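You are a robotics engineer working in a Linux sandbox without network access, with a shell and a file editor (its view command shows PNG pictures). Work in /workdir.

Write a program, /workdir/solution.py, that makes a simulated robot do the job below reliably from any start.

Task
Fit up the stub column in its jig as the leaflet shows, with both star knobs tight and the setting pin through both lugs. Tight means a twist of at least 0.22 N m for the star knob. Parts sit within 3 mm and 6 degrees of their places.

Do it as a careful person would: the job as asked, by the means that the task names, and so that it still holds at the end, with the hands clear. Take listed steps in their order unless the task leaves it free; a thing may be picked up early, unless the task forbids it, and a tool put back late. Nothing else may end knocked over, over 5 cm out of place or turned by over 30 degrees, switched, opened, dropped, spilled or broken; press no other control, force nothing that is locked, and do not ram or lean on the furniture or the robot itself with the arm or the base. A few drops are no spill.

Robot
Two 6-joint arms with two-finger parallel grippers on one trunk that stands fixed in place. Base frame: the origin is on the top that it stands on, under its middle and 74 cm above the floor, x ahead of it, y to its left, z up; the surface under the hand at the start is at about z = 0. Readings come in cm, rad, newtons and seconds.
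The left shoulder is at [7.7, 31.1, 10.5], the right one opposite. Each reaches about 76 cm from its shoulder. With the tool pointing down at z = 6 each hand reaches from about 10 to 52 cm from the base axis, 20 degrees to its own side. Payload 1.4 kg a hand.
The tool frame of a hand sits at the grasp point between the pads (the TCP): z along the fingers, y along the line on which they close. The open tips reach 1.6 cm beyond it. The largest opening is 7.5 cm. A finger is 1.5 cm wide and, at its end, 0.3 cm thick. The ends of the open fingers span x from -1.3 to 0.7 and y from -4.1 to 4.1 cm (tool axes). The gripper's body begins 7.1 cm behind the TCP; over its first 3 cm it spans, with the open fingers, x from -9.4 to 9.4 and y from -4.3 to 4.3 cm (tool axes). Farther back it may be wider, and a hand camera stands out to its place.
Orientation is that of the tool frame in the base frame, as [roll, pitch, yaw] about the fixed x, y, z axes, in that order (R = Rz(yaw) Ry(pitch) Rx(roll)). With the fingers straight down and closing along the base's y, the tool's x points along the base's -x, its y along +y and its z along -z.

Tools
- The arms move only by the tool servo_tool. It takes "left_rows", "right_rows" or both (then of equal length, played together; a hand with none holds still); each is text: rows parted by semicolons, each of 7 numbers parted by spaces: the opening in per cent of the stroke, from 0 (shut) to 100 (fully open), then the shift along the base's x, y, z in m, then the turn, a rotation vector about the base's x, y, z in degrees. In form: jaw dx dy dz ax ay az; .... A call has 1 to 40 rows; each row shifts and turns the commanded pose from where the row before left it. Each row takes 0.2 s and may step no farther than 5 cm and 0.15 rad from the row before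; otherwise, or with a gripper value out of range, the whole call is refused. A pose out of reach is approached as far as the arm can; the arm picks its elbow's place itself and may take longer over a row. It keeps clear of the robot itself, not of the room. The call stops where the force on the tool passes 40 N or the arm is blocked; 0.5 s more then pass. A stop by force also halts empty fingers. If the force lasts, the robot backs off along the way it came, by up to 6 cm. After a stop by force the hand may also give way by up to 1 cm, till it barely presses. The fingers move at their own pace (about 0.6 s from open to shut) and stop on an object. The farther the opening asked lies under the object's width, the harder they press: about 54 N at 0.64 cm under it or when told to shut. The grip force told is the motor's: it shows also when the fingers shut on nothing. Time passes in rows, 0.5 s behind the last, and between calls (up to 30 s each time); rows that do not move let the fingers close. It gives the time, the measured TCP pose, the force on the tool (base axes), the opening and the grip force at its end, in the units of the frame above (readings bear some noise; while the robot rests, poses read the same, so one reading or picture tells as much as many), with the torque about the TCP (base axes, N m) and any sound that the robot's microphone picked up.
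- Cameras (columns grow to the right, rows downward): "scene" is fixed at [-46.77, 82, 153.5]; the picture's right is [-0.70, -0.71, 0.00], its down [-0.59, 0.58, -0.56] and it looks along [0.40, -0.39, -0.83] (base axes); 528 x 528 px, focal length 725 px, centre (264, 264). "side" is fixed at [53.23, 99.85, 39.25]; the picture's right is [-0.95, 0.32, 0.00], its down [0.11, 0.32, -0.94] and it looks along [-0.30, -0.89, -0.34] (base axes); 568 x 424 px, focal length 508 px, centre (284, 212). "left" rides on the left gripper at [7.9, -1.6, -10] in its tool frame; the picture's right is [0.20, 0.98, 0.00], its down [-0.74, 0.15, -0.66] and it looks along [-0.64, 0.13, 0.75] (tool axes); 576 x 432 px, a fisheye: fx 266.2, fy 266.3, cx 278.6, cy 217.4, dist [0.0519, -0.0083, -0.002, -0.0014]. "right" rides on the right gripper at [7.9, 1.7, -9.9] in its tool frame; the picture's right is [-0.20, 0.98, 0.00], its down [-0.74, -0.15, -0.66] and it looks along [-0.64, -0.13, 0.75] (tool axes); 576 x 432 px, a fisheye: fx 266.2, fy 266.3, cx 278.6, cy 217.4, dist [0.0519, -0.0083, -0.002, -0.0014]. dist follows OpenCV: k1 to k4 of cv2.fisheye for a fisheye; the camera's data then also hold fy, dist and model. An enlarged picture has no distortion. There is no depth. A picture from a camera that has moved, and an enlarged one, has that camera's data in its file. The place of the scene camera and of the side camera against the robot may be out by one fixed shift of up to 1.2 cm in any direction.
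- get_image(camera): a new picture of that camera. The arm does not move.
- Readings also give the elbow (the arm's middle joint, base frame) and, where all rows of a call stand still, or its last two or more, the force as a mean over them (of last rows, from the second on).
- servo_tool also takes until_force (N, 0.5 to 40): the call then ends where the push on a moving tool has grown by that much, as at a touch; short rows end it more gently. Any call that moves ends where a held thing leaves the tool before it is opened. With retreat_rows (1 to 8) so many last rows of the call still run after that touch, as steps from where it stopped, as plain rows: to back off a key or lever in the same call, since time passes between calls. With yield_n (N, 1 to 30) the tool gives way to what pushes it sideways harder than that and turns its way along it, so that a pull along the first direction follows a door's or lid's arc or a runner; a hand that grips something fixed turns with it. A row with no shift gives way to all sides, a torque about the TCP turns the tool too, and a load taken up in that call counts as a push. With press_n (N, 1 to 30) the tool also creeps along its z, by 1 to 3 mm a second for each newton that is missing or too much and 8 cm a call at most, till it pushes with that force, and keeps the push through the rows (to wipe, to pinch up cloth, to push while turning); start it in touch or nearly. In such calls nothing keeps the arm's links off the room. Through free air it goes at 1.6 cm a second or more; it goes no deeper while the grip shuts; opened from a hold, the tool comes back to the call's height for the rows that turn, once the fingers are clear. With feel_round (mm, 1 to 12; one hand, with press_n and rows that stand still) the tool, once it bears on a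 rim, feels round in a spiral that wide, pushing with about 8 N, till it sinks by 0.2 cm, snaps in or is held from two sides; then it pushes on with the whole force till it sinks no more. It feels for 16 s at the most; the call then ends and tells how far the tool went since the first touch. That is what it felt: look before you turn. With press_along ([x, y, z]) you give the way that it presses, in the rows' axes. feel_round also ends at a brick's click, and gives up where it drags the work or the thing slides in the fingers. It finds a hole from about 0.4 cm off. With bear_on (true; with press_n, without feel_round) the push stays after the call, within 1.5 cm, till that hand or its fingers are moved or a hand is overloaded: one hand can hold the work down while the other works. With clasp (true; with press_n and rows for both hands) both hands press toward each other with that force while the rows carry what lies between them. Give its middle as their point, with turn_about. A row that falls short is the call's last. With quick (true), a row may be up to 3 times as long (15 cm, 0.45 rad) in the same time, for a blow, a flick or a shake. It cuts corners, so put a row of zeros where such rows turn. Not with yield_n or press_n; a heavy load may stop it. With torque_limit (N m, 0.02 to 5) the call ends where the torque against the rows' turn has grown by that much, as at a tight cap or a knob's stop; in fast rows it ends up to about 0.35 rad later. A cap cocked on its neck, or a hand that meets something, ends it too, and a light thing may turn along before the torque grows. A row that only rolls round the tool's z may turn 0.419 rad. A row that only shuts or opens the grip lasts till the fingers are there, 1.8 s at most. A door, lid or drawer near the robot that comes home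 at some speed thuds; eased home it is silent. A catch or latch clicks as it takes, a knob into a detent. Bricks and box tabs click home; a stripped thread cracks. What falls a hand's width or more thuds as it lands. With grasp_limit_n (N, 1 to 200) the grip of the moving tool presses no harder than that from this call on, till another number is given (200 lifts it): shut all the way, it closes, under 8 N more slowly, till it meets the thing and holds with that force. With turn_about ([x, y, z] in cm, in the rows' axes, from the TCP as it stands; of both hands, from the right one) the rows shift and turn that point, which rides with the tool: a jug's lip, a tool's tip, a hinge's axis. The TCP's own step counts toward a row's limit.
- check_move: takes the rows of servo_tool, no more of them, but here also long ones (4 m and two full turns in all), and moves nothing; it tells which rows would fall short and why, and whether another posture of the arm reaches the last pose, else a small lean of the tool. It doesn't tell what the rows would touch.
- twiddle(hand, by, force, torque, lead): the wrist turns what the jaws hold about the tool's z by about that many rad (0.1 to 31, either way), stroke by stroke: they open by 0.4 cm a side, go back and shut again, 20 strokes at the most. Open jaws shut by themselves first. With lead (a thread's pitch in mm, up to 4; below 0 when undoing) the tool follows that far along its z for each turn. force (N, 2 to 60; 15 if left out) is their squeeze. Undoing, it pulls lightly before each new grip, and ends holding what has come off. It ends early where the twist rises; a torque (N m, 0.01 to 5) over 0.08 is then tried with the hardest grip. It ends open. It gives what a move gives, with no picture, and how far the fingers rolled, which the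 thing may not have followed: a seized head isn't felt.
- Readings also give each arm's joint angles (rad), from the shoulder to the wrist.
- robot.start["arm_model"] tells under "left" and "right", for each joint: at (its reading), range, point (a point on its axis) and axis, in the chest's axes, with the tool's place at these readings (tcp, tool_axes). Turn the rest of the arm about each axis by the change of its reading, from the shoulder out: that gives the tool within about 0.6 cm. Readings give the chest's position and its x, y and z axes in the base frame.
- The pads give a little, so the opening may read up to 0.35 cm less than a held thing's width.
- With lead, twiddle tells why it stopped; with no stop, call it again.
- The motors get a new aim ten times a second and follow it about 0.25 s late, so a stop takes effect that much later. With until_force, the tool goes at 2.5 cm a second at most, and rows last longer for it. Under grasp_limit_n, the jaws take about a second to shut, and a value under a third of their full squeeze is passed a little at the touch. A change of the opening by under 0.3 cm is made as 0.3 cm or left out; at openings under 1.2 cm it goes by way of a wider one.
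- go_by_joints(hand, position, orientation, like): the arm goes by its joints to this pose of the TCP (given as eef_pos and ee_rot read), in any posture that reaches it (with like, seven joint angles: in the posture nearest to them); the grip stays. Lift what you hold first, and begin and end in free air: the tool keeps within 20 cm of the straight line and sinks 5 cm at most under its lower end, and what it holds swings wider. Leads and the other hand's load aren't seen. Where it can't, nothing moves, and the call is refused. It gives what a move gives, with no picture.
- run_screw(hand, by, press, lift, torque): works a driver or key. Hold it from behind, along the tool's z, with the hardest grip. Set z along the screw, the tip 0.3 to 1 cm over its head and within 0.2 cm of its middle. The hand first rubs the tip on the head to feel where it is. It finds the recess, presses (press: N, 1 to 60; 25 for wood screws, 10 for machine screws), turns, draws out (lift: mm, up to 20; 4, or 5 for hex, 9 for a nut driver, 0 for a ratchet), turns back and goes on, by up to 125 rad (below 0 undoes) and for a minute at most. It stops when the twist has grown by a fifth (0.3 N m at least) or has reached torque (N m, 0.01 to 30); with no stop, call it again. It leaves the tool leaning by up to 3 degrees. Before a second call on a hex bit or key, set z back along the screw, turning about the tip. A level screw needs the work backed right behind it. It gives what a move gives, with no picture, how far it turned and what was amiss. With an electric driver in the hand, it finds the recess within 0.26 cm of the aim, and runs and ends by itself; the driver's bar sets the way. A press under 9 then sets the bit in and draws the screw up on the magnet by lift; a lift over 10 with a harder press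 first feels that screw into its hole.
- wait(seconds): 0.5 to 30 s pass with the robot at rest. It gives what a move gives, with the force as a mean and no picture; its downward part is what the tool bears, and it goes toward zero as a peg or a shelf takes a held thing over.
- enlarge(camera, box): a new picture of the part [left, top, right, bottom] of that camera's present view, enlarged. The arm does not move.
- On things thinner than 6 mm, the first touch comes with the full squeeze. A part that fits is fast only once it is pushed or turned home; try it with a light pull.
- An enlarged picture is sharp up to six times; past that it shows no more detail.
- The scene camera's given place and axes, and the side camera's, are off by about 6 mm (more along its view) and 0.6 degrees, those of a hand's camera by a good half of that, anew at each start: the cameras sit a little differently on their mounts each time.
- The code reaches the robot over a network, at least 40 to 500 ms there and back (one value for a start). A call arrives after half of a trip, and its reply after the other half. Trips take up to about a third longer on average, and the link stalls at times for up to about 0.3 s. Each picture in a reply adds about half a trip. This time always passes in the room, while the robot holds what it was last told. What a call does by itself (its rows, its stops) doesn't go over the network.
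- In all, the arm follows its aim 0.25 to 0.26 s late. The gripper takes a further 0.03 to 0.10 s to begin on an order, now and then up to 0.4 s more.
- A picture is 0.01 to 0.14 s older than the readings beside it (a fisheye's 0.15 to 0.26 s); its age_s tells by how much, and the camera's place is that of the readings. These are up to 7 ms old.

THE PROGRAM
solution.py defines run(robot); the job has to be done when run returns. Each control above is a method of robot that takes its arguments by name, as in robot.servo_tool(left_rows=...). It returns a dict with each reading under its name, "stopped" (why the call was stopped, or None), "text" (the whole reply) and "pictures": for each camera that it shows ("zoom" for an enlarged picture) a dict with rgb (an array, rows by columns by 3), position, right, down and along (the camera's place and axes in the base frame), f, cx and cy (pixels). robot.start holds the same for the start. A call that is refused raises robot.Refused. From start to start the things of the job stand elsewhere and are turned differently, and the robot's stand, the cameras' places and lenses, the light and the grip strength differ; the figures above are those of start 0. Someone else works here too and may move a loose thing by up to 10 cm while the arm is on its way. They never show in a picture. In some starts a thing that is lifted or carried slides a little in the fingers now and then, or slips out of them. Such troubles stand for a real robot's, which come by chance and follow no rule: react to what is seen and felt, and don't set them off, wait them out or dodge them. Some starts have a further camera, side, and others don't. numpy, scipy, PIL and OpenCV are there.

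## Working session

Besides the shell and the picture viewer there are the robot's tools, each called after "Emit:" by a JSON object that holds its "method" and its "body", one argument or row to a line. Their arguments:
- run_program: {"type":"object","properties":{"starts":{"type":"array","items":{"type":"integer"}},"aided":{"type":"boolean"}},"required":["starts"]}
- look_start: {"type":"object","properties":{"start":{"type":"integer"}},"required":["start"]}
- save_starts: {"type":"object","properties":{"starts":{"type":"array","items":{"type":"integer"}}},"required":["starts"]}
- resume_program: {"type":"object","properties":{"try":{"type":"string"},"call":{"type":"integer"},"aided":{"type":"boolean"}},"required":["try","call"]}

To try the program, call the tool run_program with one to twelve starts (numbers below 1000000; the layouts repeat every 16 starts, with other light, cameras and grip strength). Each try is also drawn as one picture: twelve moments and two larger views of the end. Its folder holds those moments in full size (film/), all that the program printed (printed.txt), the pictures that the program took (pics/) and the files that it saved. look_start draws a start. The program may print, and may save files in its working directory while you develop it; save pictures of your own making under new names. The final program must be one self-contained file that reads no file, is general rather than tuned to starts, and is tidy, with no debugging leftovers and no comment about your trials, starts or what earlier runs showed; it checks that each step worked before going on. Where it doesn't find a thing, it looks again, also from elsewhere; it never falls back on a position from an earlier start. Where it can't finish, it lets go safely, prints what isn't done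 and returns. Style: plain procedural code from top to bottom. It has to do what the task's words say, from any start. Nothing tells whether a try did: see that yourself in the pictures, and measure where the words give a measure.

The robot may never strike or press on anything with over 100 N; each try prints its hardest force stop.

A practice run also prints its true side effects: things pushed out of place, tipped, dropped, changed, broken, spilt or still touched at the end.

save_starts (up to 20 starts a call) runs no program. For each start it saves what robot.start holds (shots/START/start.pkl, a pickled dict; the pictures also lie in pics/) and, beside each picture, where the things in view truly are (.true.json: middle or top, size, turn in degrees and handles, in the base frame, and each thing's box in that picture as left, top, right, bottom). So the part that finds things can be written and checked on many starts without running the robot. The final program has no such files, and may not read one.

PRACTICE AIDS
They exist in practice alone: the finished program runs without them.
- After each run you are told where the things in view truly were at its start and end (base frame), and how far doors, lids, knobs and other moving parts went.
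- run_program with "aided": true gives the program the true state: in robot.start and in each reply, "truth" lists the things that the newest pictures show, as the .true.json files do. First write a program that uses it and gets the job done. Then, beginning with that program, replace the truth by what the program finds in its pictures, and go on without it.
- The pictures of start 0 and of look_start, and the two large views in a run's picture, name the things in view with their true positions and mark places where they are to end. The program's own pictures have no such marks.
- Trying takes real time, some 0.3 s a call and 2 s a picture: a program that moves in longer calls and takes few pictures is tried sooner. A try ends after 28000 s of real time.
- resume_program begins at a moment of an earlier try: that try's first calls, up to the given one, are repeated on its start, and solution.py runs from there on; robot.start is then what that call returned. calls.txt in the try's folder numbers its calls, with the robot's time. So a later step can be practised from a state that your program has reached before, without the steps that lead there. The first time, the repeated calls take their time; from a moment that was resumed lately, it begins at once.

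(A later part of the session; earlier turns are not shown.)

```bash
cd /workdir/dev; sed -n 331,700p handle.py; cat full.py devtools.py
```

```text
        a, b = 1 if kind == 'gusset' else (-1) ** (attempt // 2), (-1) ** attempt
        x, y, dip = -0.1 * a, -0.13 * b, length * sine(pitch) + width * sine(roll)
        keys = [(x, y, meets + dip + 0.25, -roll * b, pitch * a), (x, y, meets + dip - 0.3, -roll * b, pitch * a),
                (0.45 * a, 0.5 * b, meets + dip - 0.5, -roll * b, pitch * a), (0.05 * a, 0.05 * b, -0.3, 0, 0)]
    else:
        level, keys = 0.0, [(0, 0, meets + 0.3, 0, 0), (0, 0, -0.3, 0, 0)]
    line_up(cell, name, plan, tilted(keys[0], level), 0.12, (0, 0, level))
    lead(cell, name, plan, keys, level)
    note('  seat', attempt, off_goal(cell, name, plan) * (1, 1, 1, 57.3, 57.3, 57.3), cell['now'][hand + '_wrist_force'])
    depth = 0.3
    if off_goal(cell, name, plan)[2] > 0.15:
        depth = 0.7
        stir = [(0.35 * a, 0.35 * b, -0.6, b, -a) for a, b in ((1, 0), (0, 1), (-1, 0), (0, -1))]
        lead(cell, name, plan, [(0, 0, -0.3, 0, 0)] + stir + [(0, 0, -0.7, 0, 0)], level)
    look_at_place(cell, name, plan)
    height = off_goal(cell, name, plan)[2]
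    note('  seat seen', off_goal(cell, name, plan) * (1, 1, 1, 57.3, 57.3, 57.3))
    rise(cell, hand, depth - 0.15 if height < 0.22 else depth + meets + 0.5)
    return height < 0.22


def stand(cell, name, plan):
    """Lowers the held thing till the bench stops it."""
    hand = plan['hand']
    line_up(cell, name, plan, shift(z=0.9), 0.25)
    top = tool_now(cell, hand)[2, 3]
    for depth in np.arange(0.6, 3, 0.3):
        rise(cell, hand, -0.3 if depth > 0.7 else -0.6)
        lag = depth - top + tool_now(cell, hand)[2, 3]
        note('  stand', depth, lag, off_goal(cell, name, plan) * (1, 1, 1, 57.3, 57.3, 57.3))
        if lag > 0.45 and depth - lag > 0.3:
            rise(cell, hand, 0.2)
            return
    raise Trouble(f'the {name} did not meet the bench')


def let_go(cell, name, plan, short=np.eye(4)):
    """Opens the fingers, draws them away and makes sure that the thing is seen in its place."""
    things, hand, place = cell['things'], plan['hand'], plan['place']
    at = place['at'] @ plan['to']['alike'] @ short
    away = placed(things, place['parent']) @ at @ inverse(things[name]['at']) @ plan['to']['exit']
    open_to(cell, hand, plan['grip']['opening'])
    put(things, name, place['parent'], at, place['parent'] and 'strokes' not in place)
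    glide(cell, hand, away, 0.7)
    slack = np.inf if not place['parent'] else 2.5 if 'strokes' in place or name == 'pin' else 1
    found = look(cell, hand, name, corners_of(things, name), {name: UNSEATED}, rough=not place['parent'])
    for again in (True, False):
        off = to_twist(inverse(at) @ things[name]['at'])
        note('IN PLACE', name, found, off * (1, 1, 1, 57.3, 57.3, 57.3))
        if (found or 0) > 0.45 and np.linalg.norm(off / (0.35, 0.35, 0.25, 0.07, 0.07, 0.07)) < slack:
            return
        if again:
            found = inspect(cell, name, sides=sides_of(things, name))
    raise Trouble(f'the {name} is not in its place')


def sides_of(things, name):
    """The directions from which a thing's two broad sides are seen, well from above."""
    return np.array([(0, a * 0.7, 0.7) for a in BOTH]) @ turn('z', yaw_of(placed(things, name)))[:3, :3].T


# ---------------------------------------------------------------- the knobs

ON_STUD = doubt(0.03, 0.03, 0.15, 0.3, 0.3, 6)


def twist(cell, hand, axis, degrees, **options):
    """Turns the tool clockwise, as seen from above, about an upright axis through this point."""
    tool, about = tool_now(cell, hand), pose(axis)
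    return sweep(cell, hand, [about @ turn('z', -a) @ inverse(about) @ tool for a in degrees * eased(int(abs(degrees) / 5) + 3)], **options)


def start_thread(cell, name, plan):
    """Sets the knob on its stud and turns it under a light push until a pull no longer lifts it."""
    hand, axis, stroke = plan['hand'], goal_of(cell, plan)[:3, 3], plan['to']['stroke']
    for _ in range(6):
        line_up(cell, name, plan, shift(z=MEETS['knob'] + 0.3), 0.1)
        rise(cell, hand, -1.1)
        twist(cell, hand, axis, stroke)
        low = tool_now(cell, hand)[2, 3]
        rise(cell, hand, 1.5)
        note('  thread', off_goal(cell, name, plan), tool_now(cell, hand)[2, 3] - low)
        if tool_now(cell, hand)[2, 3] - low < 0.35:
            rise(cell, hand, -0.8)
            plan['to']['alike'] = plan['to']['alike'] @ turn('z', -stroke)
            return
        rise(cell, hand, 0.8)
        twist(cell, hand, axis, -stroke)
    raise Trouble(f'the {name} did not take its thread')


def tighten(cell, hand, axis):
    """Turns on by small steps until the twist is about twice the one asked; tells whether it got there."""
    for _ in range(8):
        twist(cell, hand, axis, 3)
        note('  torque', cell['now'][hand + '_moment'][2], yaw_of(tool_now(cell, hand)))
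        if cell['now'][hand + '_moment'][2] > 0.52:
            twist(cell, hand, axis, -1.5)
            return True
    return False


def run_down(cell, name, goal, hand, g, way):
    """Runs a knob down its stud stroke by stroke and tightens it."""
    things, start = cell['things'], where(cell, goal) @ way['alike']
    axis, g = start[:3, 3], dict(g, opening=STROKE)

    def new_grip():
        """Takes the knob's first pair of hollows after the stroke's start; gives how far after it they lie."""
        knob = placed(things, name)
        late = (yaw_of(start) - yaw_of(knob) + 12) % 60 - 12
        put(things, name, 'jig', inverse(placed(things, 'jig')) @ flat(*axis[:2], knob[2, 3], yaw_of(start) - late), False)
        return max(late, 0)

    late = new_grip()
    reach_for(cell, name, hand, g, dict(way, alike=np.eye(4)), {name: ON_STUD})
    for _ in range(50):
        height = placed(things, name)[2, 3] - axis[2]
        width = open_to(cell, hand, 0)
        attach(things, name, hand)
        stopped = twist(cell, hand, axis, way['stroke'] - late, torque_limit=0.3)
        note('  stroke', way['stroke'] - late, height, width, cell['now'][hand + '_moment'], stopped)
        tight = stopped and height < 0.3 and tighten(cell, hand, axis)
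        away, yaw = tool_now(cell, hand) @ way['exit'], yaw_of(placed(things, name))
        late = new_grip()
        open_to(cell, hand, STROKE)
        if tight:
            glide(cell, hand, away)
            return
        twist(cell, hand, axis, wrap(yaw - yaw_of(placed(things, name)) + 90) - 90)
        settle(cell, hand, placed(things, name) @ g['tool'], 0.3)
        if (look(cell, hand, name, unsure={name: ON_STUD}, rough=True) or 0) < 0.35:
            raise Trouble(f'the {name} is not seen on its stud')
        settle(cell, hand, placed(things, name) @ g['tool'], 0.15)
    raise Trouble(f'the {name} does not come tight')


def screw_down(cell, name, goal):
    """Tightens a knob that sits on its thread, with the hand that does it best."""
    holds = holds_of(GRIPS['knob'])
    ways = ways_at(cell, name, dict(goal, strokes=(180, 120, 60)), holds)
    for k in 2 * sorted(ways, key=lambda k: ways[k]['cost'])[:2]:
        note('SCREW', name, holds[k][0], holds[k][1]['lean'], ways[k]['stroke'], ways[k]['cost'])
        try:
            run_down(cell, name, goal, *holds[k], ways[k])
            return
        except Trouble as trouble:
            note('TROUBLE', trouble)
            back_off(cell, holds[k][0], STROKE)
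            attach(cell['things'], name, 'jig')
    raise Trouble(f'the {name} is not tight')


# ---------------------------------------------------------------- the pin

ENTERED = -1.9
LUGS = ('lug 1', 'lug 2')
ASKEW = {'pin': doubt(0.5, 0.06, 0.06, 0, 1.5, 1.5), **{lug: doubt(0.04, 0.04, 0.05, 7, 0.5, 1) for lug in LUGS}}
PINCHES = [grip('lug', (0, 0, 3.55 + toe(a)), 0, a, 0.6, 0.9, abs(a - 20) / 30) for a in (-15, 0, 15, 30, 42, 52, 60, 68)]
PUSHES = [grip('pin', (-5.6, side * (0.7 * sine(a) - 0.3), -1.7), 90 * side, a, 0, 0, abs(a - 20) / 30)
          for a in (-15, 0, 15, 30, 42, 52, 60, 68) for side in BOTH]


def thread_pin(cell, name, plan):
    """Leads the pin through the near lug and just into the far one; farther on, a lifted lug could lock on it.
    In the hole it is kept rather low, and steered only gently."""
    def holes():
        return [apply(inverse(goal_of(cell, plan)) @ placed(cell['things'], lug), (0, 0, 2.6)) for lug in LUGS]

    near = int(holes()[1][0] < 0)
    line_up(cell, name, plan, shift(-7.6, *holes()[near][1:]), 0.15, (4, 0, 0))
    for reach in np.linspace(-7.1, ENTERED, 10):
        aim = np.r_[reach, holes()[near][1:] - 0.1 * (reach > -5.5) * plan['to']['alike'][2, 1:3], 0, 0, 0]
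        limit = np.array([9, 0.06, 0.06, 0.007, 0.007, 0.007]) * (1 if reach > -6 else 9)
        off = off_goal(cell, name, plan)
        glide(cell, plan['hand'], holding_at(cell, name, plan, from_twist(off + np.clip(aim - off, -limit, limit))), 0.3)
        look_at_place(cell, name, plan)
        note('  pin', reach, off_goal(cell, name, plan) * (1, 1, 1, 57.3, 57.3, 57.3), holes()[near])


def touch(cell, name, place, grips, alikes):
    """Brings the handier hand's fingers to a thing in the column, by one of these grips."""
    holds = holds_of(grips)
    ways = ways_at(cell, name, place, holds, alikes)
    if not ways:
        raise Trouble(f'no hand gets to the {name}')
    k = min(ways, key=lambda k: ways[k]['cost'])
    note('TOUCH', name, holds[k][0], holds[k][1]['lean'], ways[k]['cost'])
    reach_for(cell, name, *holds[k], ways[k], ASKEW, place)
    return *holds[k], ways[k]


def right_lug(cell, name):
    """Stands a leaning lug up between the fingers, without gripping it."""
    place = GOALS['lug'][int(cell['things'][name]['at'][1, 3] > 0)]
    hand, g, way = touch(cell, name, place, PINCHES, ALIKE['lug'])
    open_to(cell, hand, 0.9)
    open_to(cell, hand, g['opening'])
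    put(cell['things'], name, 'head', place['at'])
    glide(cell, hand, tool_now(cell, hand) @ way['exit'], 0.7)


def push_pin(cell):
    """Slides the pin toward the middle with the side of the shut fingers. The strokes are short and rising,
    as the lugs lock on a pin whose end is pressed down."""
    things, pin = cell['things'], cell['things']['pin']
    middle = GOALS['pin'][0]['at'] @ turn('z', 180 * (pin['at'][1, 3] > 0))
    short, slack = abs(pin['at'][1, 3]), 0.9
    hand, g, way = touch(cell, 'pin', station('head', middle @ shift(-short), endwise=1), PUSHES, [np.eye(4)])

    def fingers(x, z):
        return placed(things, 'head') @ middle @ shift(x, 0, z) @ g['tool']

    for _ in range(5):
        step = min(short, 0.8)
        glide(cell, hand, fingers(step - short + slack, 1.1), 0.45)
        note('  finger', to_twist(inverse(placed(things, 'head') @ middle) @ tool_now(cell, hand) @ inverse(g['tool'])))
        glide(cell, hand, fingers(-short - 0.2, 1.1), 0.45)
        put(things, 'pin', 'head', middle @ shift(0.8 * step - short))
        look(cell, hand, 'pin', corners_of(things, 'pin'), ASKEW)
        gain = short + apply(inverse(middle), pin['at'][:3, 3])[0]
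        short, slack = short - gain, min(slack + 0.7 * np.clip(step - gain, -0.3, 0.3), 1.15)
        note('  push', step, gain, short, slack, leans_of(things))
        put(things, 'pin', 'head', middle @ shift(-short))
        if short < 0.12 or max(leans_of(things).values()) > 3.5:
            break
        glide(cell, hand, fingers(-short, 0), 0.45)
        settle(cell, hand, fingers(-short, 0), 0.2, tries=3)
    glide(cell, hand, tool_now(cell, hand) @ way['exit'], 0.7)


def leans_of(things):
    return {lug: abs(np.degrees(things[lug]['at'][1, 2])) for lug in LUGS}


def true_up(cell):
    """Sees to it that both lugs stand upright and that the pin is in the middle."""
    things = cell['things']
    for _ in range(10):
        found = inspect(cell, 'pin', ASKEW, sides_of(things, 'pin'))
        leans = leans_of(things)
        note('TRUE', found, leans, things['pin']['at'][:3, 3])
        if found < 0.45:
            continue
        if max(leans.values()) > 3.5:
            right_lug(cell, max(leans, key=leans.get))
        elif abs(things['pin']['at'][1, 3]) > 0.16:
            push_pin(cell)
        else:
            return
    raise Trouble('the pin is not seen in the middle of two upright lugs')


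# ---------------------------------------------------------------- the job

def back_off(cell, hand, opening):
    """Opens a hand and draws it up and back."""
    open_to(cell, hand, opening)
    glide(cell, hand, shift(z=2.5) @ tool_now(cell, hand) @ shift(z=-2.5))


def recover(cell, name, plan):
    """Gets clear after a mishap, and finds the thing again unless it is still in the fingers."""
    hand, place = plan['hand'], plan['place']
    if not still_held(cell, name):
        back_off(cell, hand, plan['grip']['opening'])
        seek(cell, name)
    elif np.linalg.norm(off_goal(cell, name, plan)[:3]) < 8:
        glide(cell, hand, lifted(kind_of(name), place, goal_of(cell, plan), 0.5) @ inverse(cell['things'][name]['at']), 0.7)


def bring(cell, name, goal, stops):
    """Gets a thing to its goal from wherever it is, and begins afresh after a mishap."""
    for _ in range(12):
        plan = choose(cell, name, goal, stops)
        if plan['cost'] == np.inf:
            raise Trouble(f'no hand can bring the {name} to its place')
        place = plan['place']
        try:
            if not still_held(cell, name):
                pick(cell, name, plan)
            carry(cell, name, plan)
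            cell['plan'] = plan, name
            checkpoint(cell, 'carried ' + name)
            if place['parent'] is None:
                stand(cell, name, plan)
            elif 'strokes' in place:
                start_thread(cell, name, plan)
            elif name == 'pin':
                thread_pin(cell, name, plan)
            elif not any(seat(cell, name, plan, attempt) for attempt in range(5)):
                raise Trouble(f'the {name} did not go into its place')
            let_go(cell, name, plan, shift(ENTERED * (name == 'pin'), 0, 0.95 * ('strokes' in place)))
            note('DONE', name, 't', cell['now']['time'])
            if place is goal:
                return
        except Trouble as trouble:
            note('TROUBLE', trouble, cell['now']['stopped'], cell['now']['text'][-300:] if cell['now']['stopped'] else '')
            cell['plan'] = plan, name
            checkpoint(cell, f"trouble {len(cell['failures'])}")
            cell['failures'].append((name, plan['hand'], plan['grip']['lean']))
            recover(cell, name, plan)
    raise Trouble(f'the {name} could not be brought to its place')


def fit_up(cell):
    """Does the leaflet's steps in their order; among like parts, the hardest place comes first."""
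    for kind, goals in GOALS.items():
        goals = [goal for k, goal in enumerate(goals) if (kind, k) not in cell['done'].values()]
        while goals:
            names = [name for name in cell['things'] if kind_of(name) == kind and name not in cell['done']]
            if kind == 'post':
                seek(cell, 'post')
            costs = [{name: choose(cell, name, goal)['cost'] for name in names} for goal in goals]
            k = int(np.argmax([min(cost.values()) for cost in costs]))
            goal, costs = goals.pop(k), costs[k]
            stops = goals if kind == 'gusset' else []
            if min(costs.values()) > 9:
                costs = {name: choose(cell, name, goal, stops)['cost'] for name in names}
            name = min(costs, key=costs.get)
            bring(cell, name, goal, stops)
            if kind == 'knob':
                screw_down(cell, name, goal)
            cell['done'][name] = kind, [g is goal for g in GOALS[kind]].index(True)
            checkpoint(cell, name)
    true_up(cell)
    for hand in SIDE:
        park(cell, hand)
import os; os.environ["OPENBLAS_NUM_THREADS"]="1"
import sys; sys.path.insert(0,'/workdir/dev')
from handle import *
from devtools import *
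import traceback
def run(robot):
    cell=new_cell(Counted(robot))
    try:
        survey(cell)
        checkpoint(cell,'survey')
        fit_up(cell)
    except Exception as e:
        note(traceback.format_exc()); checkpoint(cell,'fail'); print('FAIL',repr(e))
# dev only: call counting, checkpoints, overlays
import pickle, copy, os, glob, cv2, numpy as np
class Counted:
    def __init__(self, robot, calls=0):
        self._r, self.calls, self.start, self.Refused = robot, calls, robot.start, robot.Refused
    def __getattr__(self, name):
        f = getattr(self._r, name)
        def call(**kw):
            self.calls += 1
            return f(**kw)
        return call
def slim(picture):
    return {k: v for k, v in picture.items() if k not in ('gradients', 'maps')}
def checkpoint(cell, label):
    c = {k: v for k, v in cell.items() if k != 'robot'}
    c['views'] = [dict({k: v for k, v in s.items() if k != 'colours'}, picture=slim(s['picture'])) for s in cell['views']]
    c['now'] = {k: v for k, v in cell['now'].items() if k != 'pictures'}
    c['calls'] = cell['robot'].calls
    pickle.dump(c, open(f'cell_{label}.pkl'.replace(' ', ''), 'wb'))
    with open('log.txt', 'a') as f: print('== checkpoint', label, 'call', c['calls'], 'time', cell['now']['time'], file=f)
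def restore(robot, path):
    cell = pickle.load(open(path, 'rb'))
    cell['robot'] = Counted(robot, cell['calls'])
    from parts import MESH
    for n, t in cell['things'].items():
        if t['mesh'] is not None: t['mesh'] = MESH[n.split()[0]]
    from plan import GOALS, ALIKE, inverse
    for n, (kind, k) in cell['done'].items():
        t = cell['things'][n]
        if kind != 'knob' and 'home' not in t:
            t['home'] = min((GOALS[kind][k]['at'] @ a for a in ALIKE[kind]), key=lambda M: np.abs(M - t['at']).sum())
    return cell
```

```bash
cd /workdir; cat dev/A dev/G dev/S dev/rp.py; dev/A 033 | cut -c1-1500; cat /tmp/mem.txt | tail -5; ls runs/033_start128
```

```text
#!/usr/bin/env python
# A glob...: seat attempts per part
import sys,glob,re
for d in sorted(sum((glob.glob('/workdir/runs/'+a+'*') for a in sys.argv[1:]),[])):
    out=[];cur=None
    for l in open(d+'/log.txt'):
        if l.startswith('PICK'):
            m=re.match(r'PICK (\w+) ?(\d?) (\w+) lean (-?\d+)',l); cur=[m[1][:2]+m[2]+m[3][0]+m[4],0,'']; out.append(cur)
        elif cur and re.match(r'  seat \d',l): cur[1]+=1
        elif cur and l.startswith('  stand') and '_' not in cur[2]: cur[2]+='_'
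        elif cur and l.startswith('TROUBLE'): cur[2]+='!'
        elif cur and l.startswith('SLID'): cur[2]+='~'
        elif cur and l.startswith('STOP') and 'torque' not in l and 'twist' not in l: cur[2]+='#'
        elif cur and l.startswith('TOUCH'): cur[2]+='t'
    print(d[-12:].split('start')[1],' '.join(f"{a}{':%d'%n if n>1 else ''}{s}" for a,n,s in out))
#!/bin/bash
# G run [n]: brief log
grep -v "moved\|^look\|  miss\|  shut\|lined\|jig view\|^mount\|checkpoint\|^  File\|^    \|^$" /workdir/runs/$1/log.txt | tail -${2:-200} | cut -c1-${3:-130}
#!/usr/bin/env python
# S run:k run:wk ... (run sticks) -> /tmp/a.png ; tiles 432 px, 4 a row
import sys,glob,cv2,numpy as np
d=sorted(glob.glob('/workdir/runs/*'))[-1]; ims=[]
for k in sys.argv[1:]:
    if ':' in k: r,k=k.split(':'); d=sorted(glob.glob('/workdir/runs/*start'+r) or glob.glob('/workdir/runs/'+r+'*'))[-1]
    fs=sorted(glob.glob(d+'/snaps/*.jpg')); n=int(k.lstrip('w')); im=cv2.imread(fs[n-1 if n>0 else n])
    im=im[:,:576] if k[0]=='w' else im[:,-576:]
    ims.append(cv2.resize(cv2.dilate(im,np.ones((1,1))),(460,460),interpolation=cv2.INTER_AREA))
while len(ims)>3 and len(ims)%3: ims.append(0*ims[0])
im=np.vstack([np.hstack(ims[i:i+3]) for i in range(0,len(ims),3)])
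cv2.imwrite('/tmp/a.png',(255*(im/255.)**0.75).astype(np.uint8))
# offline replay: Fake(run, [call numbers]) hands out stored pictures
import json,glob
from handle import *
from devtools import restore
def pic(run,n):
    calls=[int(l.split()[0]) for l in open(f'/workdir/runs/{run}/calls.txt') if 'get_image' in l or 'enlarge' in l]
    fs=sorted((f for f in glob.glob(f'/workdir/runs/{run}/pics/*.png') if '/000_' not in f),key=lambda f:int(f.split('/')[-1].split('_')[0]))
    f=fs[calls.index(n)]; d=json.load(open(f[:-4]+'.json'))
    d['rgb']=cv2.imread(f)[:,:,::-1].copy(); return d
class Fake:
    start=None; Refused=Exception
    def __init__(s,run,ns): s.run,s.ns=run,list(ns)
    def wait(s,seconds): return s.now
    def get_image(s,camera): return {'pictures':{camera:pic(s.run,s.ns.pop(0))}}
    def enlarge(s,camera,box): return {'pictures':{'zoom':pic(s.run,s.ns.pop(0))}}
def load(run,label,ns=()):
    r=Fake(run,ns); cell=restore(r,f'/workdir/runs/{run}/cell_{label}.pkl'); r.now=cell['now']; return cell
128 sol0:10!!_!~!!!!!~!~ sol10#!
129 sol0 st1l0 st2l12! st2l-36_ st2r0~ kn2r24_ kn2l0 kn1r0 pol30 gu4r45:5!_ gu4l7 gu3r38! gu3r38! gu3r-12~_ gu3l45 gu1r38 gu2r0_ gu2r45 hel24 lu2r30 lu1r30 pir45tt
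130 sol0:10!!_!! sol10 st1l0~~ st2l40_ st2l0 kn2l0 kn1r44_ kn1l0 pol15 gu1l38 gu1l0 gu2l38 gu3r45:2 gu4l45 hel12 lu2r58:2! lu1r52 pil45t
131 sol0:5 st1l0 st2l12~ kn1l0 kn2l24 pol45~ gu4r0_ gu4l45 gu1l0~ gu2l0 gu3r45:5~~~~~#!
136 sol0 st1l0 st2l12 kn1l12 kn2r0 pol15 gu1l45 gu1l0 gu2l45 gu3r45 gu4l45 hel12 lu2r45 lu1l30 pil45tt
137 sol0 st2l0 st1l0 kn1l0 kn2r0 pol30 gu1l45 gu1l0~~ gu2l45 gu3r45 gu4l45:2 hel12 lu2r45:2 lu1r45 pil45tt
139 sol0 st2l0! st2l-15 st1l0 kn1l0 kn2l12!# kn2l-14 pol45#!_ pol15 gu4r0_ gu4l38 gu2l0 gu1l0 gu3r45 hel0 lu2r58:2 lu1l0_ lu1r58 pir32t
142 sol0 st2l0 st1l12 kn1l12 kn2r24!
Mem:            3984         395        2665          13        1187        3589
Mem:            3984         379        2739          13        1128        3604
Mem:            3984         353        2845          13        1048        3631
Mem:            3984         358        2939          13         950        3626
Mem:            3984         377        3023          13         846        3607
calls.txt
cell_carriedsole.pkl
cell_fail.pkl
cell_survey.pkl
cell_trouble0.pkl
cell_trouble1.pkl
cell_trouble2.pkl
cell_trouble3.pkl
cell_trouble4.pkl
cell_trouble5.pkl
cell_trouble6.pkl
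cell_trouble7.pkl
cell_trouble8.pkl
cell_trouble9.pkl
film
film.png
log.txt
pics
printed.txt
snaps
solution.py
```

```bash
cd /workdir; grep -v "jig view\|swings" runs/033_start128/log.txt | cut -c1-220 | tail -90
```

```text
  lined 0.62 1.44 [ 0.46  0.41  0.9   0.93 -1.09 -0.07]
   held up [ 0.9  -0.33 -0.09 -0.02 -0.03  0.01]
look 68 sole sole=0.78/883 hand [0. 0. 0. 0. 0. 0.]
   moved sole [-0.    0.   -0.   -0.    0.01  0.01] 0.0
  lined 0.6 1.19 [ 0.44  0.41  0.9   0.76 -0.91 -0.12]
   held up [ 0.78 -0.38 -0.06 -0.02 -0.03  0.01]
look 69 sole sole=0.78/882 hand [0. 0. 0. 0. 0. 0.]
   moved sole [ 0.   -0.   -0.   -0.01 -0.   -0.01] 0.0
  lined 0.52 1.26 [ 0.4   0.33  0.86  0.86 -0.92 -0.08]
   held up [ 0.8  -0.28 -0.08 -0.01 -0.03  0.01]
look 70 sole sole=0.79/889 hand [0. 0. 0. 0. 0. 0.]
   moved sole [-0.    0.    0.    0.02 -0.01  0.01] 0.0
  lined 0.3 0.8 [ 0.16  0.26  0.9   0.64 -0.47 -0.07]
  stand 0.6 0.56 [ 0.15  0.28  0.86  0.65 -0.53 -0.18]
  stand 0.9 0.83 [ 0.15  0.25  0.83  0.7  -0.76 -0.3 ]
  stand 1.2 1.12 [ 0.16  0.28  0.82  0.71 -0.76 -0.3 ]
  stand 1.5 1.4 [ 0.16  0.28  0.8   0.71 -0.76 -0.3 ]
  stand 1.8 1.68 [ 0.17  0.27  0.78  0.71 -0.76 -0.3 ]
  stand 2.1 1.93 [ 0.15  0.28  0.73  0.71 -0.76 -0.3 ]
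  stand 2.4 2.12 [ 0.05  0.27  0.62  0.71 -0.64 -0.3 ]
  stand 2.7 2.4 [ 0.08  0.28  0.6   0.71 -0.64 -0.3 ]
look 71 sole sole=0.80/867 hand [ 0.01 -0.01 -0.16 -0.29 -0.73  0.  ]
   moved sole [ 0.16  0.06  0.    0.    0.   -0.4 ] 0.45
IN PLACE sole 0.8 [ 0.16  0.06  0.    0.    0.   -0.4 ]
DONE sole t 891.9
PICK sole left lean 10 cost 4.58 t 891.9
look 72 sole sole=0.83/841 hand [-0.03  0.02 -0.17 -0.55 -1.17 -0.02]
   moved sole [-0.28 -0.11  0.    0.    0.    1.55] 0.48
  miss 2.61 9.55
look 73 sole sole=0.82/813 hand [ 0.04  0.   -0.03 -0.05 -0.25 -0.02]
   moved sole [0.07 0.13 0.   0.   0.   0.16] 0.0
  miss 0.1 0.26
  miss 1.72 0.26
look 74 sole sole=0.83/840 hand [ 0.01 -0.01  0.01  0.04  0.06 -0.  ]
   moved sole [ 0.04  0.01  0.    0.    0.   -0.03] 0.0
  miss 0.09 0.16
  shut 3.95
look 75 sole sole=0.81/822 hand [-0.02 -0.02 -0.   -0.   -0.03 -0.  ]
   moved sole [ 0.01 -0.12  0.    0.    0.    0.07] 0.0
  gripped [-0.02 -0.01  0.07 -0.26  0.02  0.08]
look 76 sole sole=0.78/818 hand [0. 0. 0. 0. 0. 0.]
   moved sole [ 0.01  0.   -0.02  0.33 -0.52  0.01] 0.0
STOP left stopped in row 17 (left hand): the held thing left the tool; the commanded pose is now the measured one [-1.4, 0.2, -0.3] [33.55, 21.75, 10.78]
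TROUBLE the left arm was stopped on its way stopped in row 17 (left hand): the held thing left the tool; the commanded pose is now the measured one ght_elbow: [-0.8, -26.3, 35.09]
left joints allow a turn about the tool's z of: [2.443, -1.745]
chest position: [-0.01, -0.01, 10.5]
chest axes: [[1.0, 0.0, 0.0], [0.0, 1.0, 0.0], [0.0, 0.0, 1.0]]
stopped in row 17 (left hand): the held thing left the tool; the commanded pose is now the measured one
== checkpoint trouble 9 call 615 time 932.0
Traceback (most recent call last):
  File "/workdir/dev/handle.py", line 612, in bring
    carry(cell, name, plan)
    ~~~~~^^^^^^^^^^^^^^^^^^
  File "/workdir/dev/handle.py", line 291, in carry
    hover(cell, plan['hand'], [lifted(kind_of(name), plan['place'], M, more) @ back for more in (2, 1, 0)])
    ~~~~~^^^^^^^^^^^^^^^^^^^^^^^^^^^^^^^^^^^^^^^^^^^^^^^^^^^^^^^^^^^^^^^^^^^^^^^^^^^^^^^^^^^^^^^^^^^^^^^^^^
  File "/workdir/dev/handle.py", line 176, in hover
    travel(cell, hand, next(easy, choices[-1]))
    ~~~~~~^^^^^^^^^^^^^^^^^^^^^^^^^^^^^^^^^^^^^
  File "/workdir/dev/arm.py", line 211, in travel
    raise Trouble(f'the {hand} arm was stopped on its way')
arm.Trouble: the left arm was stopped on its way

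During handling of the above exception, another exception occurred:

Traceback (most recent call last):
  File "solution.py", line 11, in run
    fit_up(cell)
    ~~~~~~^^^^^^
  File "/workdir/dev/handle.py", line 651, in fit_up
    bring(cell, name, goal, stops)
    ~~~~~^^^^^^^^^^^^^^^^^^^^^^^^^
  File "/workdir/dev/handle.py", line 632, in bring
    recover(cell, name, plan)
    ~~~~~~~^^^^^^^^^^^^^^^^^^
  File "/workdir/dev/handle.py", line 597, in recover
    seek(cell, name)
    ~~~~^^^^^^^^^^^^
  File "/workdir/dev/handle.py", line 161, in seek
    if view(cell, (x + dx, y + dy, 0), 32) and locate(cell, moved, cell['views'][first:]):
                                               ~~~~~~^^^^^^^^^^^^^^^^^^^^^^^^^^^^^^^^^^^^
  File "/workdir/dev/find.py", line 170, in locate
    for M, score in candidates(cell, views, kind_of(name), 3):
                    ~~~~~~~~~~^^^^^^^^^^^^^^^^^^^^^^^^^^^^^^^
  File "/workdir/dev/find.py", line 76, in candidates
    colour, levels, patches, period = SIGNS[kind]
                                      ~~~~~^^^^^^
KeyError: 'sole'

== checkpoint fail call 620 time 942.4
```

```bash
cd /workdir; for s in 128 130 131; do echo == $s; awk '/^PICK sole/{f=1} f' runs/033_start$s/log.txt | grep -v "swings\|moved" | head -34 | cut -c1-170; grep offsets runs/033_start$s/log.txt | cut -c1-260; done
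```

```text
== 128
PICK sole left lean 0 cost 2.49 t 206.7
look 1 sole rest=0.49/341 sole=0.79/882 hand [ 0.   -0.01 -0.05 -0.17 -0.83 -0.05]
  miss 2.37 0.8
look 2 sole rest=0.51/323 sole=0.80/875 hand [-0.    0.01  0.03 -0.04  0.09  0.01]
  miss 0.15 0.39
  miss 1.78 0.39
look 3 sole rest=0.53/301 sole=0.81/870 hand [-0.   -0.01 -0.02 -0.08 -0.03 -0.  ]
  miss 0.02 0.35
  shut 3.95
AGAIN rest rest 0.54 0.54
look 4 sole rest=0.54/297 sole=0.80/850 hand [ 0.    0.    0.01  0.05 -0.06 -0.  ]
  gripped [ 0.01 -0.   -0.13  0.12 -0.07  0.21]
look 5 sole sole=0.78/841 hand [0. 0. 0. 0. 0. 0.]
look 6 jig jigg=0.77/204 sole=0.76/445 hand [-0.05  0.02 -0.09  0.28 -0.58  0.07]
== checkpoint carried sole call 113 time 253.5
look 7 jig jigg=0.71/365 sole=0.80/910 hand [-0.06 -0.1  -0.06  0.02 -0.12 -0.19]
  lined 0.13 0.17 [-0.06 -0.1   1.95  0.07 -0.15 -0.04]
look 8 jig jigg=0.72/352 sole=0.81/906 hand [-0.01  0.01 -0.01 -0.07 -0.05 -0.05]
  lined 0.02 0.22 [-0.01 -0.01  2.    0.07 -0.21  0.02]
  seat 0 [ 0.05 -0.09  0.23 -0.15 -0.5  -0.16] [0.6, -0.1, 1.9]
look 9 jig jigg=0.74/432 sole=0.77/856 hand [-0.06  0.12  0.04  0.08  0.16  0.22]
  seat seen [-0.    0.03  0.28 -0.14 -0.52 -0.04]
look 10 jig jigg=0.71/359 sole=0.82/907 hand [ 0.08 -0.08 -0.07  0.07 -0.1  -0.16]
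  lined 0.1 0.24 [ 0.03 -0.07  1.94 -0.04  0.23 -0.03]
  seat 1 [ 0.08 -0.01  0.28 -0.2  -0.4   0.02] [-0.1, -0.8, -5.6]
look 11 jig jigg=0.74/427 sole=0.78/855 hand [-0.1   0.04  0.08 -0.06  0.19 -0.  ]
  seat seen [ 0.   -0.    0.33 -0.46 -0.47 -0.21]
look 12 jig jigg=0.73/351 sole=0.81/902 hand [ 0.15  0.04 -0.05  0.01 -0.26  0.19]
  lined 0.16 0.58 [ 0.16  0.03  1.99  0.24 -0.51  0.14]
look 13 jig jigg=0.71/356 sole=0.81/906 hand [-0.01  0.01 -0.01 -0.05  0.05  0.01]
  lined 0.07 0.31 [ 0.06  0.01  1.96  0.09 -0.29  0.08]
  seat 2 [ 0.03  0.01  0.24 -0.03 -0.46  0.19] [0.8, 1.1, -1.2]
look 14 jig jigg=0.73/431 sole=0.77/848 hand [-0.06  0.03  0.04  0.1   0.14  0.01]
  seat seen [-0.04  0.02  0.27  0.11 -0.48  0.12]
offsets [ 0.13 -0.21 -0.28 -0.82 -0.48 -0.48 -0.04  0.2   0.01 -1.07  1.43 -4.23  3.31  2.33  0.69  0.04 -0.2  -0.17] rms 0.97 jig [31.95 14.86] 0.07
== 130
PICK sole left lean 0 cost 2.36 t 146.1
look 1 sole rest=0.48/324 sole=0.76/893 hand [ 0.02 -0.01 -0.08 -0.63 -0.82 -0.05]
  miss 2.25 1.1
look 2 sole rest=0.48/318 sole=0.78/862 hand [0.   0.01 0.   0.04 0.01 0.02]
  miss 0.2 0.55
  miss 1.63 0.55
look 3 sole rest=0.52/297 sole=0.77/860 hand [-0.    0.02 -0.04  0.06  0.03  0.02]
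  miss 0.17 0.26
  shut 3.94
AGAIN rest rest 0.53 0.53
look 4 sole rest=0.53/301 sole=0.75/842 hand [-0.01  0.01  0.   -0.08 -0.01  0.01]
  gripped [ 0.1   0.   -0.13  0.26  0.2   0.09]
look 5 sole sole=0.73/837 hand [0. 0. 0. 0. 0. 0.]
look 6 jig jigg=0.75/212 sole=0.73/446 hand [ 0.06  0.12 -0.19  0.02 -0.49  0.03]
== checkpoint carried sole call 100 time 205.1
look 7 jig jigg=0.70/346 sole=0.78/914 hand [-0.   -0.03 -0.02  0.06 -0.11 -0.01]
  lined 0.04 0.58 [-0.01 -0.03  1.98  0.27 -0.51 -0.04]
  seat 0 [ 0.02 -0.03  0.24  0.31 -0.8  -0.04] [1.2, 0.4, -1.2]
look 8 jig jigg=0.75/421 sole=0.77/842 hand [-0.04  0.01  0.06 -0.08  0.27 -0.01]
  seat seen [ 0.01 -0.03  0.27  0.36 -0.91 -0.06]
look 9 jig jigg=0.73/350 sole=0.78/915 hand [ 0.07 -0.08 -0.1   0.09 -0.31 -0.26]
  lined 0.1 0.38 [ 0.03 -0.08  1.96  0.13 -0.31 -0.17]
  seat 1 [ 0.08 -0.08  0.2   0.38 -0.85 -0.34] [0.4, -0.1, -1.6]
look 10 jig jigg=0.74/420 sole=0.76/849 hand [-0.1   0.04  0.07 -0.01  0.27  0.15]
  seat seen [ 0.02 -0.02  0.27  0.26 -0.89 -0.18]
look 11 jig jigg=0.71/360 sole=0.79/913 hand [ 0.1  -0.09 -0.05 -0.12 -0.33 -0.24]
  lined 0.12 0.18 [ 0.01 -0.09  1.91 -0.1   0.02 -0.15]
look 12 jig jigg=0.71/350 sole=0.79/917 hand [ 0.02 -0.   -0.    0.13  0.07  0.02]
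  lined 0.05 0.19 [-0.02  0.    1.95 -0.09  0.16  0.05]
  seat 2 [ 0.08  0.01  0.24 -0.12 -0.13  0.11] [0.8, -0.9, -1.8]
look 13 jig jigg=0.74/424 sole=0.78/851 hand [-0.13  0.1   0.06 -0.02  0.2   0.21]
  seat seen [ 0.    0.03  0.29 -0.16 -0.28  0.09]
look 14 jig jigg=0.73/346 sole=0.79/911 hand [ 0.07  0.01 -0.04 -0.06 -0.2   0.12]
  lined 0.14 0.34 [ 0.13  0.04  1.97 -0.11 -0.32 -0.03]
offsets [ 0.02 -0.5   0.28 -0.12  0.04  4.38 -0.01  0.03  0.19 -0.19  0.96 -2.01 -0.39 -0.18 -1.31  0.01 -0.03 -0.1 ] rms 0.78 jig [32.03 25.06] 0.06
== 131
PICK sole left lean 0 cost 2.36 t 155.7
look 1 sole rest=0.49/326 sole=0.76/899 hand [ 0.02 -0.03 -0.09 -0.51 -1.01 -0.05]
  miss 2.35 0.99
look 2 sole rest=0.50/311 sole=0.78/872 hand [-0.   -0.   -0.01 -0.1  -0.06  0.  ]
  miss 0.17 0.35
  miss 1.62 0.35
look 3 sole rest=0.54/308 sole=0.78/867 hand [-0.01  0.02  0.03 -0.18  0.1   0.02]
  miss 0.12 0.29
  shut 3.94
AGAIN rest rest 0.55 0.55
look 4 sole rest=0.55/309 sole=0.76/850 hand [-0.    0.01 -0.01 -0.05 -0.2   0.01]
  gripped [ 0.12  0.01 -0.04  0.12  0.32  0.14]
look 5 sole sole=0.75/845 hand [0. 0. 0. 0. 0. 0.]
look 6 jig jigg=0.72/257 sole=0.72/438 hand [-0.11  0.07 -0.17  0.14 -0.76 -0.03]
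== checkpoint carried sole call 98 time 217.9
look 7 jig jigg=0.69/372 sole=0.78/921 hand [ 0.04 -0.12 -0.02  0.01 -0.   -0.29]
  lined 0.14 0.47 [ 0.06 -0.12  1.99 -0.06 -0.33 -0.33]
look 8 jig jigg=0.68/379 sole=0.80/921 hand [ 0.    0.03 -0.03  0.09 -0.05  0.15]
  lined 0.11 0.43 [0.01 0.09 1.93 0.24 0.23 0.27]
  seat 0 [ 0.04  0.04  0.14 -0.01 -0.57  0.38] [0.6, -0.1, -2.2]
look 9 jig jigg=0.75/445 sole=0.74/847 hand [-0.03 -0.01  0.05 -0.07  0.08 -0.09]
  seat seen [-0.02  0.01  0.22  0.09 -0.48  0.33]
look 10 jig jigg=0.70/373 sole=0.79/914 hand [ 0.05  0.02 -0.02  0.07 -0.05  0.03]
  lined 0.1 0.31 [0.09 0.01 1.95 0.   0.26 0.17]
  seat 1 [ 0.11 -0.01  0.18  0.    0.15  0.05] [1.3, -0.3, -0.6]
look 11 jig jigg=0.74/450 sole=0.73/862 hand [-0.13  0.03  0.06 -0.03  0.21  0.02]
  seat seen [ 0.02  0.01  0.22  0.09 -0.28  0.12]
look 12 jig jigg=0.71/363 sole=0.78/920 hand [ 0.12  0.03 -0.06  0.03 -0.27  0.07]
  lined 0.14 0.18 [ 0.14 -0.    1.97  0.06 -0.04  0.17]
look 13 jig jigg=0.69/378 sole=0.79/929 hand [ 0.02 -0.03 -0.01 -0.05  0.11 -0.03]
  lined 0.11 0.3 [ 0.   -0.09  2.05 -0.3   0.03 -0.04]
  seat 2 [ 0.03 -0.07  0.22 -0.14 -0.6   0.02] [0.9, -0.1, -2.2]
look 14 jig jigg=0.73/450 sole=0.73/852 hand [-0.08 -0.04  0.05  0.02  0.07 -0.11]
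  seat seen [-0.02 -0.03  0.24 -0.01 -0.93  0.06]
offsets [-0.05 -0.21  0.01 -1.01 -0.42  1.12 -0.01  0.05  0.13 -0.04  0.89 -0.86 -2.47  0.2   4.37  0.01 -0.05 -0.28] rms 0.85 jig [31.92 25.05] -0.23
```

```bash
cd /workdir; for d in runs/032_* runs/033_*; do echo == $d; awk '/^PICK sole/{f=1} /^DONE sole/{c++; if(c>0) exit} f' $d/log.txt | grep  "gripped\|seat seen\|IN PLACE\|PICK" | tail -4 | cut -c1-170; done; dev/S 033_start128:9 w9 4
```

```text
== runs/032_start115
PICK sole left lean 0 cost 2.4 t 138.8
  gripped [-0.03 -0.   -0.13 -0.08 -0.08 -0.08]
  seat seen [ 0.03 -0.03  0.18  0.26 -0.29 -0.07]
IN PLACE sole 0.8 [ 0.02 -0.03 -0.    0.13 -0.21 -0.04]
== runs/032_start116
PICK sole left lean 0 cost 2.61 t 127.5
  gripped [-0.02  0.   -0.07  0.12 -0.03 -0.3 ]
  seat seen [-0.04  0.    0.19  0.08  0.06  0.01]
IN PLACE sole 0.73 [-0.03  0.01 -0.02  0.35 -0.03  0.07]
== runs/032_start118
  gripped [-0.09  0.   -0.15  0.16 -0.4   0.01]
  seat seen [-0.01 -0.02  0.28  0.71 -0.35  0.28]
  seat seen [ 0.03 -0.03  0.21  0.21 -0.38  0.07]
IN PLACE sole 0.83 [ 0.03 -0.03 -0.01  0.23 -0.05  0.05]
== runs/032_start119
PICK sole left lean 0 cost 2.46 t 123.2
  gripped [-0.03  0.   -0.1   0.23 -0.15  0.28]
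  seat seen [-0.02  0.03  0.18 -0.1  -0.28 -0.02]
IN PLACE sole 0.84 [-0.02  0.02 -0.    0.08 -0.23 -0.01]
== runs/032_start123
PICK sole left lean 0 cost 2.32 t 122.3
  gripped [ 0.02  0.   -0.01  0.08  0.07  0.22]
  seat seen [-0.02 -0.02  0.16  0.03 -0.64 -0.04]
IN PLACE sole 0.74 [-0.01 -0.03  0.02  0.11 -0.26 -0.06]
== runs/032_start124
PICK sole left lean 0 cost 2.72 t 113.1
  gripped [ 0.05  0.   -0.02  0.14 -0.27 -0.05]
  seat seen [-0.03 -0.    0.13 -0.16 -0.59 -0.08]
IN PLACE sole 0.84 [-0.02 -0.01 -0.    0.09 -0.22 -0.06]
== runs/033_start128
  seat seen [ 0.03 -0.    0.33 -0.11 -0.45  0.08]
  seat seen [-0.02  0.03  0.33 -0.16 -0.91 -0.02]
  seat seen [-0.02  0.03  0.35 -0.33 -0.56  0.02]
IN PLACE sole 0.8 [ 0.16  0.06  0.    0.    0.   -0.4 ]
== runs/033_start129
PICK sole left lean 0 cost 2.57 t 138.8
  gripped [ 0.07 -0.01 -0.03 -0.09 -0.15 -0.26]
  seat seen [-0.01 -0.04  0.13  0.14 -0.56 -0.  ]
IN PLACE sole 0.83 [-0.01 -0.04 -0.01  0.24 -0.05  0.01]
== runs/033_start130
  seat seen [-0.04  0.    0.3   0.13 -1.01  0.06]
  seat seen [ 0.02 -0.03  0.31 -0.02 -0.65 -0.13]
  seat seen [ 0.03 -0.02  0.3   0.1  -0.36  0.01]
IN PLACE sole 0.78 [ 0.14 -0.1   0.    0.    0.    0.02]
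== runs/033_start131
  seat seen [-0.02 -0.03  0.24 -0.01 -0.93  0.06]
  seat seen [ 0.03 -0.01  0.22  0.04 -0.19  0.05]
  seat seen [ 0.    0.01  0.22  0.17 -0.52 -0.19]
IN PLACE sole 0.71 [ 0.01 -0.    0.02  0.15 -0.31 -0.17]
== runs/033_start136
PICK sole left lean 0 cost 2.39 t 150.5
  gripped [-0.03 -0.   -0.05 -0.15 -0.03  0.11]
  seat seen [ 0.01  0.01  0.16 -0.11 -0.2   0.23]
IN PLACE sole 0.82 [ 0.01  0.    0.    0.1  -0.28  0.2 ]
== runs/033_start137
PICK sole left lean 0 cost 2.51 t 161.1
  gripped [ 0.06 -0.    0.   -0.05  0.03  0.33]
  seat seen [-0.01 -0.03  0.14 -0.18 -0.4  -0.12]
IN PLACE sole 0.82 [ 0.   -0.02  0.    0.09 -0.26 -0.05]
== runs/033_start139
PICK sole left lean 0 cost 2.31 t 182.9
  gripped [ 0.03 -0.   -0.09 -0.12  0.04  0.08]
  seat seen [-0.02 -0.03  0.17  0.34 -0.77 -0.05]
IN PLACE sole 0.82 [-0.01 -0.03  0.    0.08 -0.25 -0.04]
== runs/033_start142
PICK sole left lean 0 cost 2.47 t 165.9
  gripped [ 0.07  0.   -0.09  0.16  0.15  0.24]
  seat seen [-0.03  0.    0.17 -0.17 -0.64  0.25]
IN PLACE sole 0.79 [-0.01  0.01  0.    0.09 -0.21  0.27]
```

View /tmp/a.png

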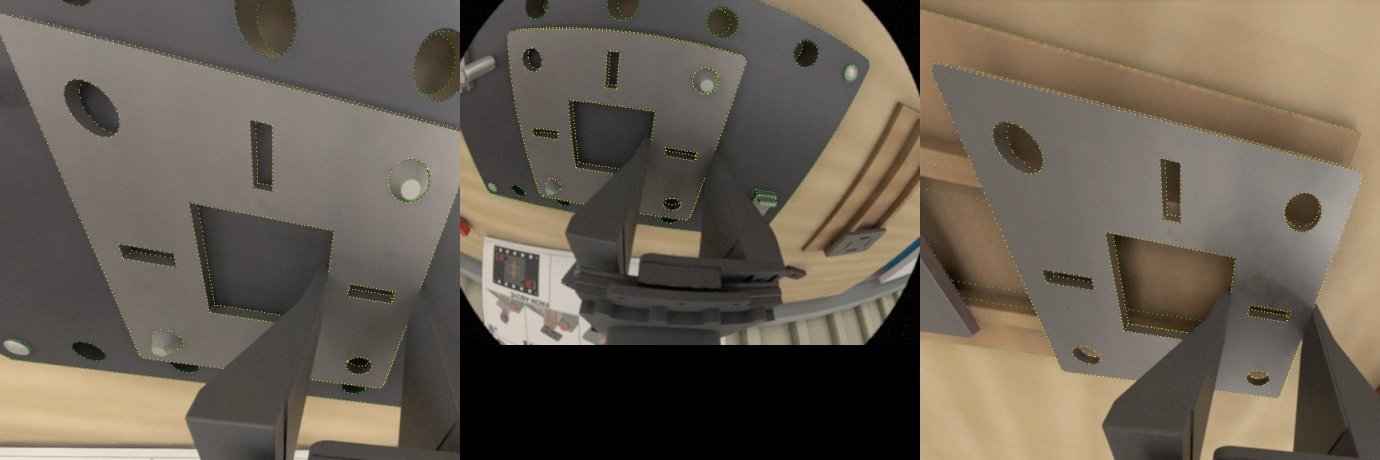

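```bash
cd /workdir; for d in runs/033_*; do echo == $d; grep -n "^TROUBLE\|^STOP" $d/log.txt | grep -v "torque\|twist" | cut -c1-190; done
```

```text
== runs/033_start128
109:TROUBLE the sole did not go into its place None 
172:TROUBLE the sole did not go into its place None 
201:TROUBLE the sole did not meet the bench None 
231:TROUBLE the sole did not meet the bench None 
260:TROUBLE the sole did not meet the bench None 
289:TROUBLE the sole did not meet the bench None 
318:TROUBLE the sole did not meet the bench None 
334:TROUBLE the sole did not meet the bench None 
365:TROUBLE the sole did not meet the bench None 
418:STOP left stopped in row 17 (left hand): the held thing left the tool; the commanded pose is now the measured one [-1.4, 0.2, -0.3] [33.55, 21.75, 10.78]
419:TROUBLE the left arm was stopped on its way stopped in row 17 (left hand): the held thing left the tool; the commanded pose is now the measured one ght_elbow: [-0.8, -26.3, 35.09]
== runs/033_start129
105:TROUBLE the strap 2 is not where it was None 
605:TROUBLE the gusset 4 did not go into its place None 
687:TROUBLE the right hand does not get to the gusset 3 None 
718:TROUBLE the right hand does not get to the gusset 3 None 
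== runs/033_start130
106:TROUBLE the sole did not go into its place None 
161:TROUBLE the sole did not go into its place None 
191:TROUBLE the sole did not meet the bench None 
220:TROUBLE the sole did not meet the bench None 
975:TROUBLE the right arm falls short None 
== runs/033_start131
728:STOP right stopped in row 4 (right hand): the force on the tool passed its limit at 42 N (the readings are from after the stop); the commanded pose is now the measured one [2.4, 0.6, -0.
791:TROUBLE the gusset 3 did not go into its place None 
== runs/033_start136
== runs/033_start137
== runs/033_start139
71:TROUBLE the strap 2 is not where it was None 
247:TROUBLE the knob 2 cannot be taken that way None 
249:STOP left stopped in row 5 (left hand): the force on the tool passed its limit at 40 N (the readings are from after the stop); the commanded pose is now the measured one [5.3, -6.6, 3.1]
374:STOP left stopped in row 14 (left hand): the arm was blocked; the commanded pose is now the measured one [-0.7, -0.6, -4.0] [46.83, 68.68, 25.59]
375:TROUBLE the left arm was stopped on its way stopped in row 14 (left hand): the arm was blocked; the commanded pose is now the measured one ts allow a turn about the tool's z of: [2.094, 
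== runs/033_start142
297:TROUBLE the knob 2 is not in its place None 
```

```bash
cd /workdir; awk '/^PICK knob 2/{f=1} f' runs/033_start142/log.txt | grep -v "swings\|moved\|^  File\|^    " | head -50 | cut -c1-170
```

```text
PICK knob 2 right lean 24 cost 8.82 t 898.8
look 59 knob 2 kno2=0.67/482 hand [ 0.01 -0.02  0.24  0.25 -0.68 -0.  ]
  miss 3.22 1.14
look 60 knob 2 kno2=0.61/573 hand [-0.03  0.01 -0.08 -0.11  0.29  0.02]
  miss 0.27 0.38
  miss 3.56 0.38
look 61 knob 2 kno2=0.59/595 hand [ 0.02 -0.01 -0.06  0.41 -0.4  -0.01]
  miss 0.19 0.63
look 62 knob 2 kno2=0.60/610 hand [-0.    0.02  0.    0.09 -0.09  0.  ]
  miss 0.48 0.71
look 63 knob 2 kno2=0.59/614 hand [-0.    0.02  0.   -0.02  0.11  0.  ]
  miss 0.16 0.48
  shut 3.27
look 64 knob 2 kno2=0.56/528 hand [ 0.04  0.   -0.08  0.06 -0.72 -0.04]
  gripped [ 0.03  0.06 -0.34 -0.64  0.25 -0.43]
AGAIN knob 2 knob 2 0.63 0.64
look 65 knob 2 kno2=0.63/488 hand [0. 0. 0. 0. 0. 0.]
look 66 jig jigg=0.69/320 kno2=0.75/97 hand [-0.25 -0.43 -0.08 -0.62 -0.94 -0.23]
== checkpoint carried knob 2 call 475 time 966.6
AGAIN knob 2 knob 2 0.66 0.65
look 67 jig jigg=0.60/459 kno2=0.66/370 hand [-0.13 -0.04 -0.01  0.02 -0.09  0.14]
  lined 0.18 0.6 [ 0.06  0.17  1.32 -0.08 -0.53  0.28]
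AGAIN knob 2 knob 2 0.66 0.64
look 68 jig jigg=0.62/455 kno2=0.66/375 hand [ 0.03  0.01  0.04 -0.03 -0.03  0.08]
  lined 0.09 0.25 [-0.07 -0.    1.3  -0.03  0.17 -0.18]
  thread [-0.47 -0.05  1.53 -0.01  0.   -2.1 ] 0.34
AGAIN knob 2 knob 2 0.07 0.14
look 69 knob 2 jigg=0.66/360 kno2=0.14/485 hand [ 0.12  0.11 -0.11  0.84  0.02 -0.04]
IN PLACE knob 2 0.14 [0. 0. 0. 0. 0. 0.]
look 70 jig jigg=0.82/293 hand [-0.05 -0.05 -0.16  0.22 -1.2   0.14]
AGAIN knob 2 knob 2 0.13 0.16
look 71 knob 2 jigg=0.80/321 kno2=0.16/382 hand [ 0.    0.04 -0.02 -0.15  0.09 -0.01]
IN PLACE knob 2 0.16 [0. 0. 0. 0. 0. 0.]
TROUBLE the knob 2 is not in its place None 
== checkpoint trouble 0 call 514 time 1031.0
look 72 jig jigg=0.83/355 hand [ 0.01 -0.01 -0.07  0.07 -0.46  0.22]
AGAIN knob 2 knob 2 0.14 0.18
look 73 knob 2 jigg=0.74/536 kno2=0.18/288 hand [-0.06 -0.01 -0.01 -0.06 -0.21 -0.04]
locate knob 2 []
locate knob 2 []
locate knob 2 []
locate knob 2 []
locate knob 2 []
locate knob 2 []
locate knob 2 []
Traceback (most recent call last):
arm.Trouble: the knob 2 is not in its place

During handling of the above exception, another exception occurred:
```

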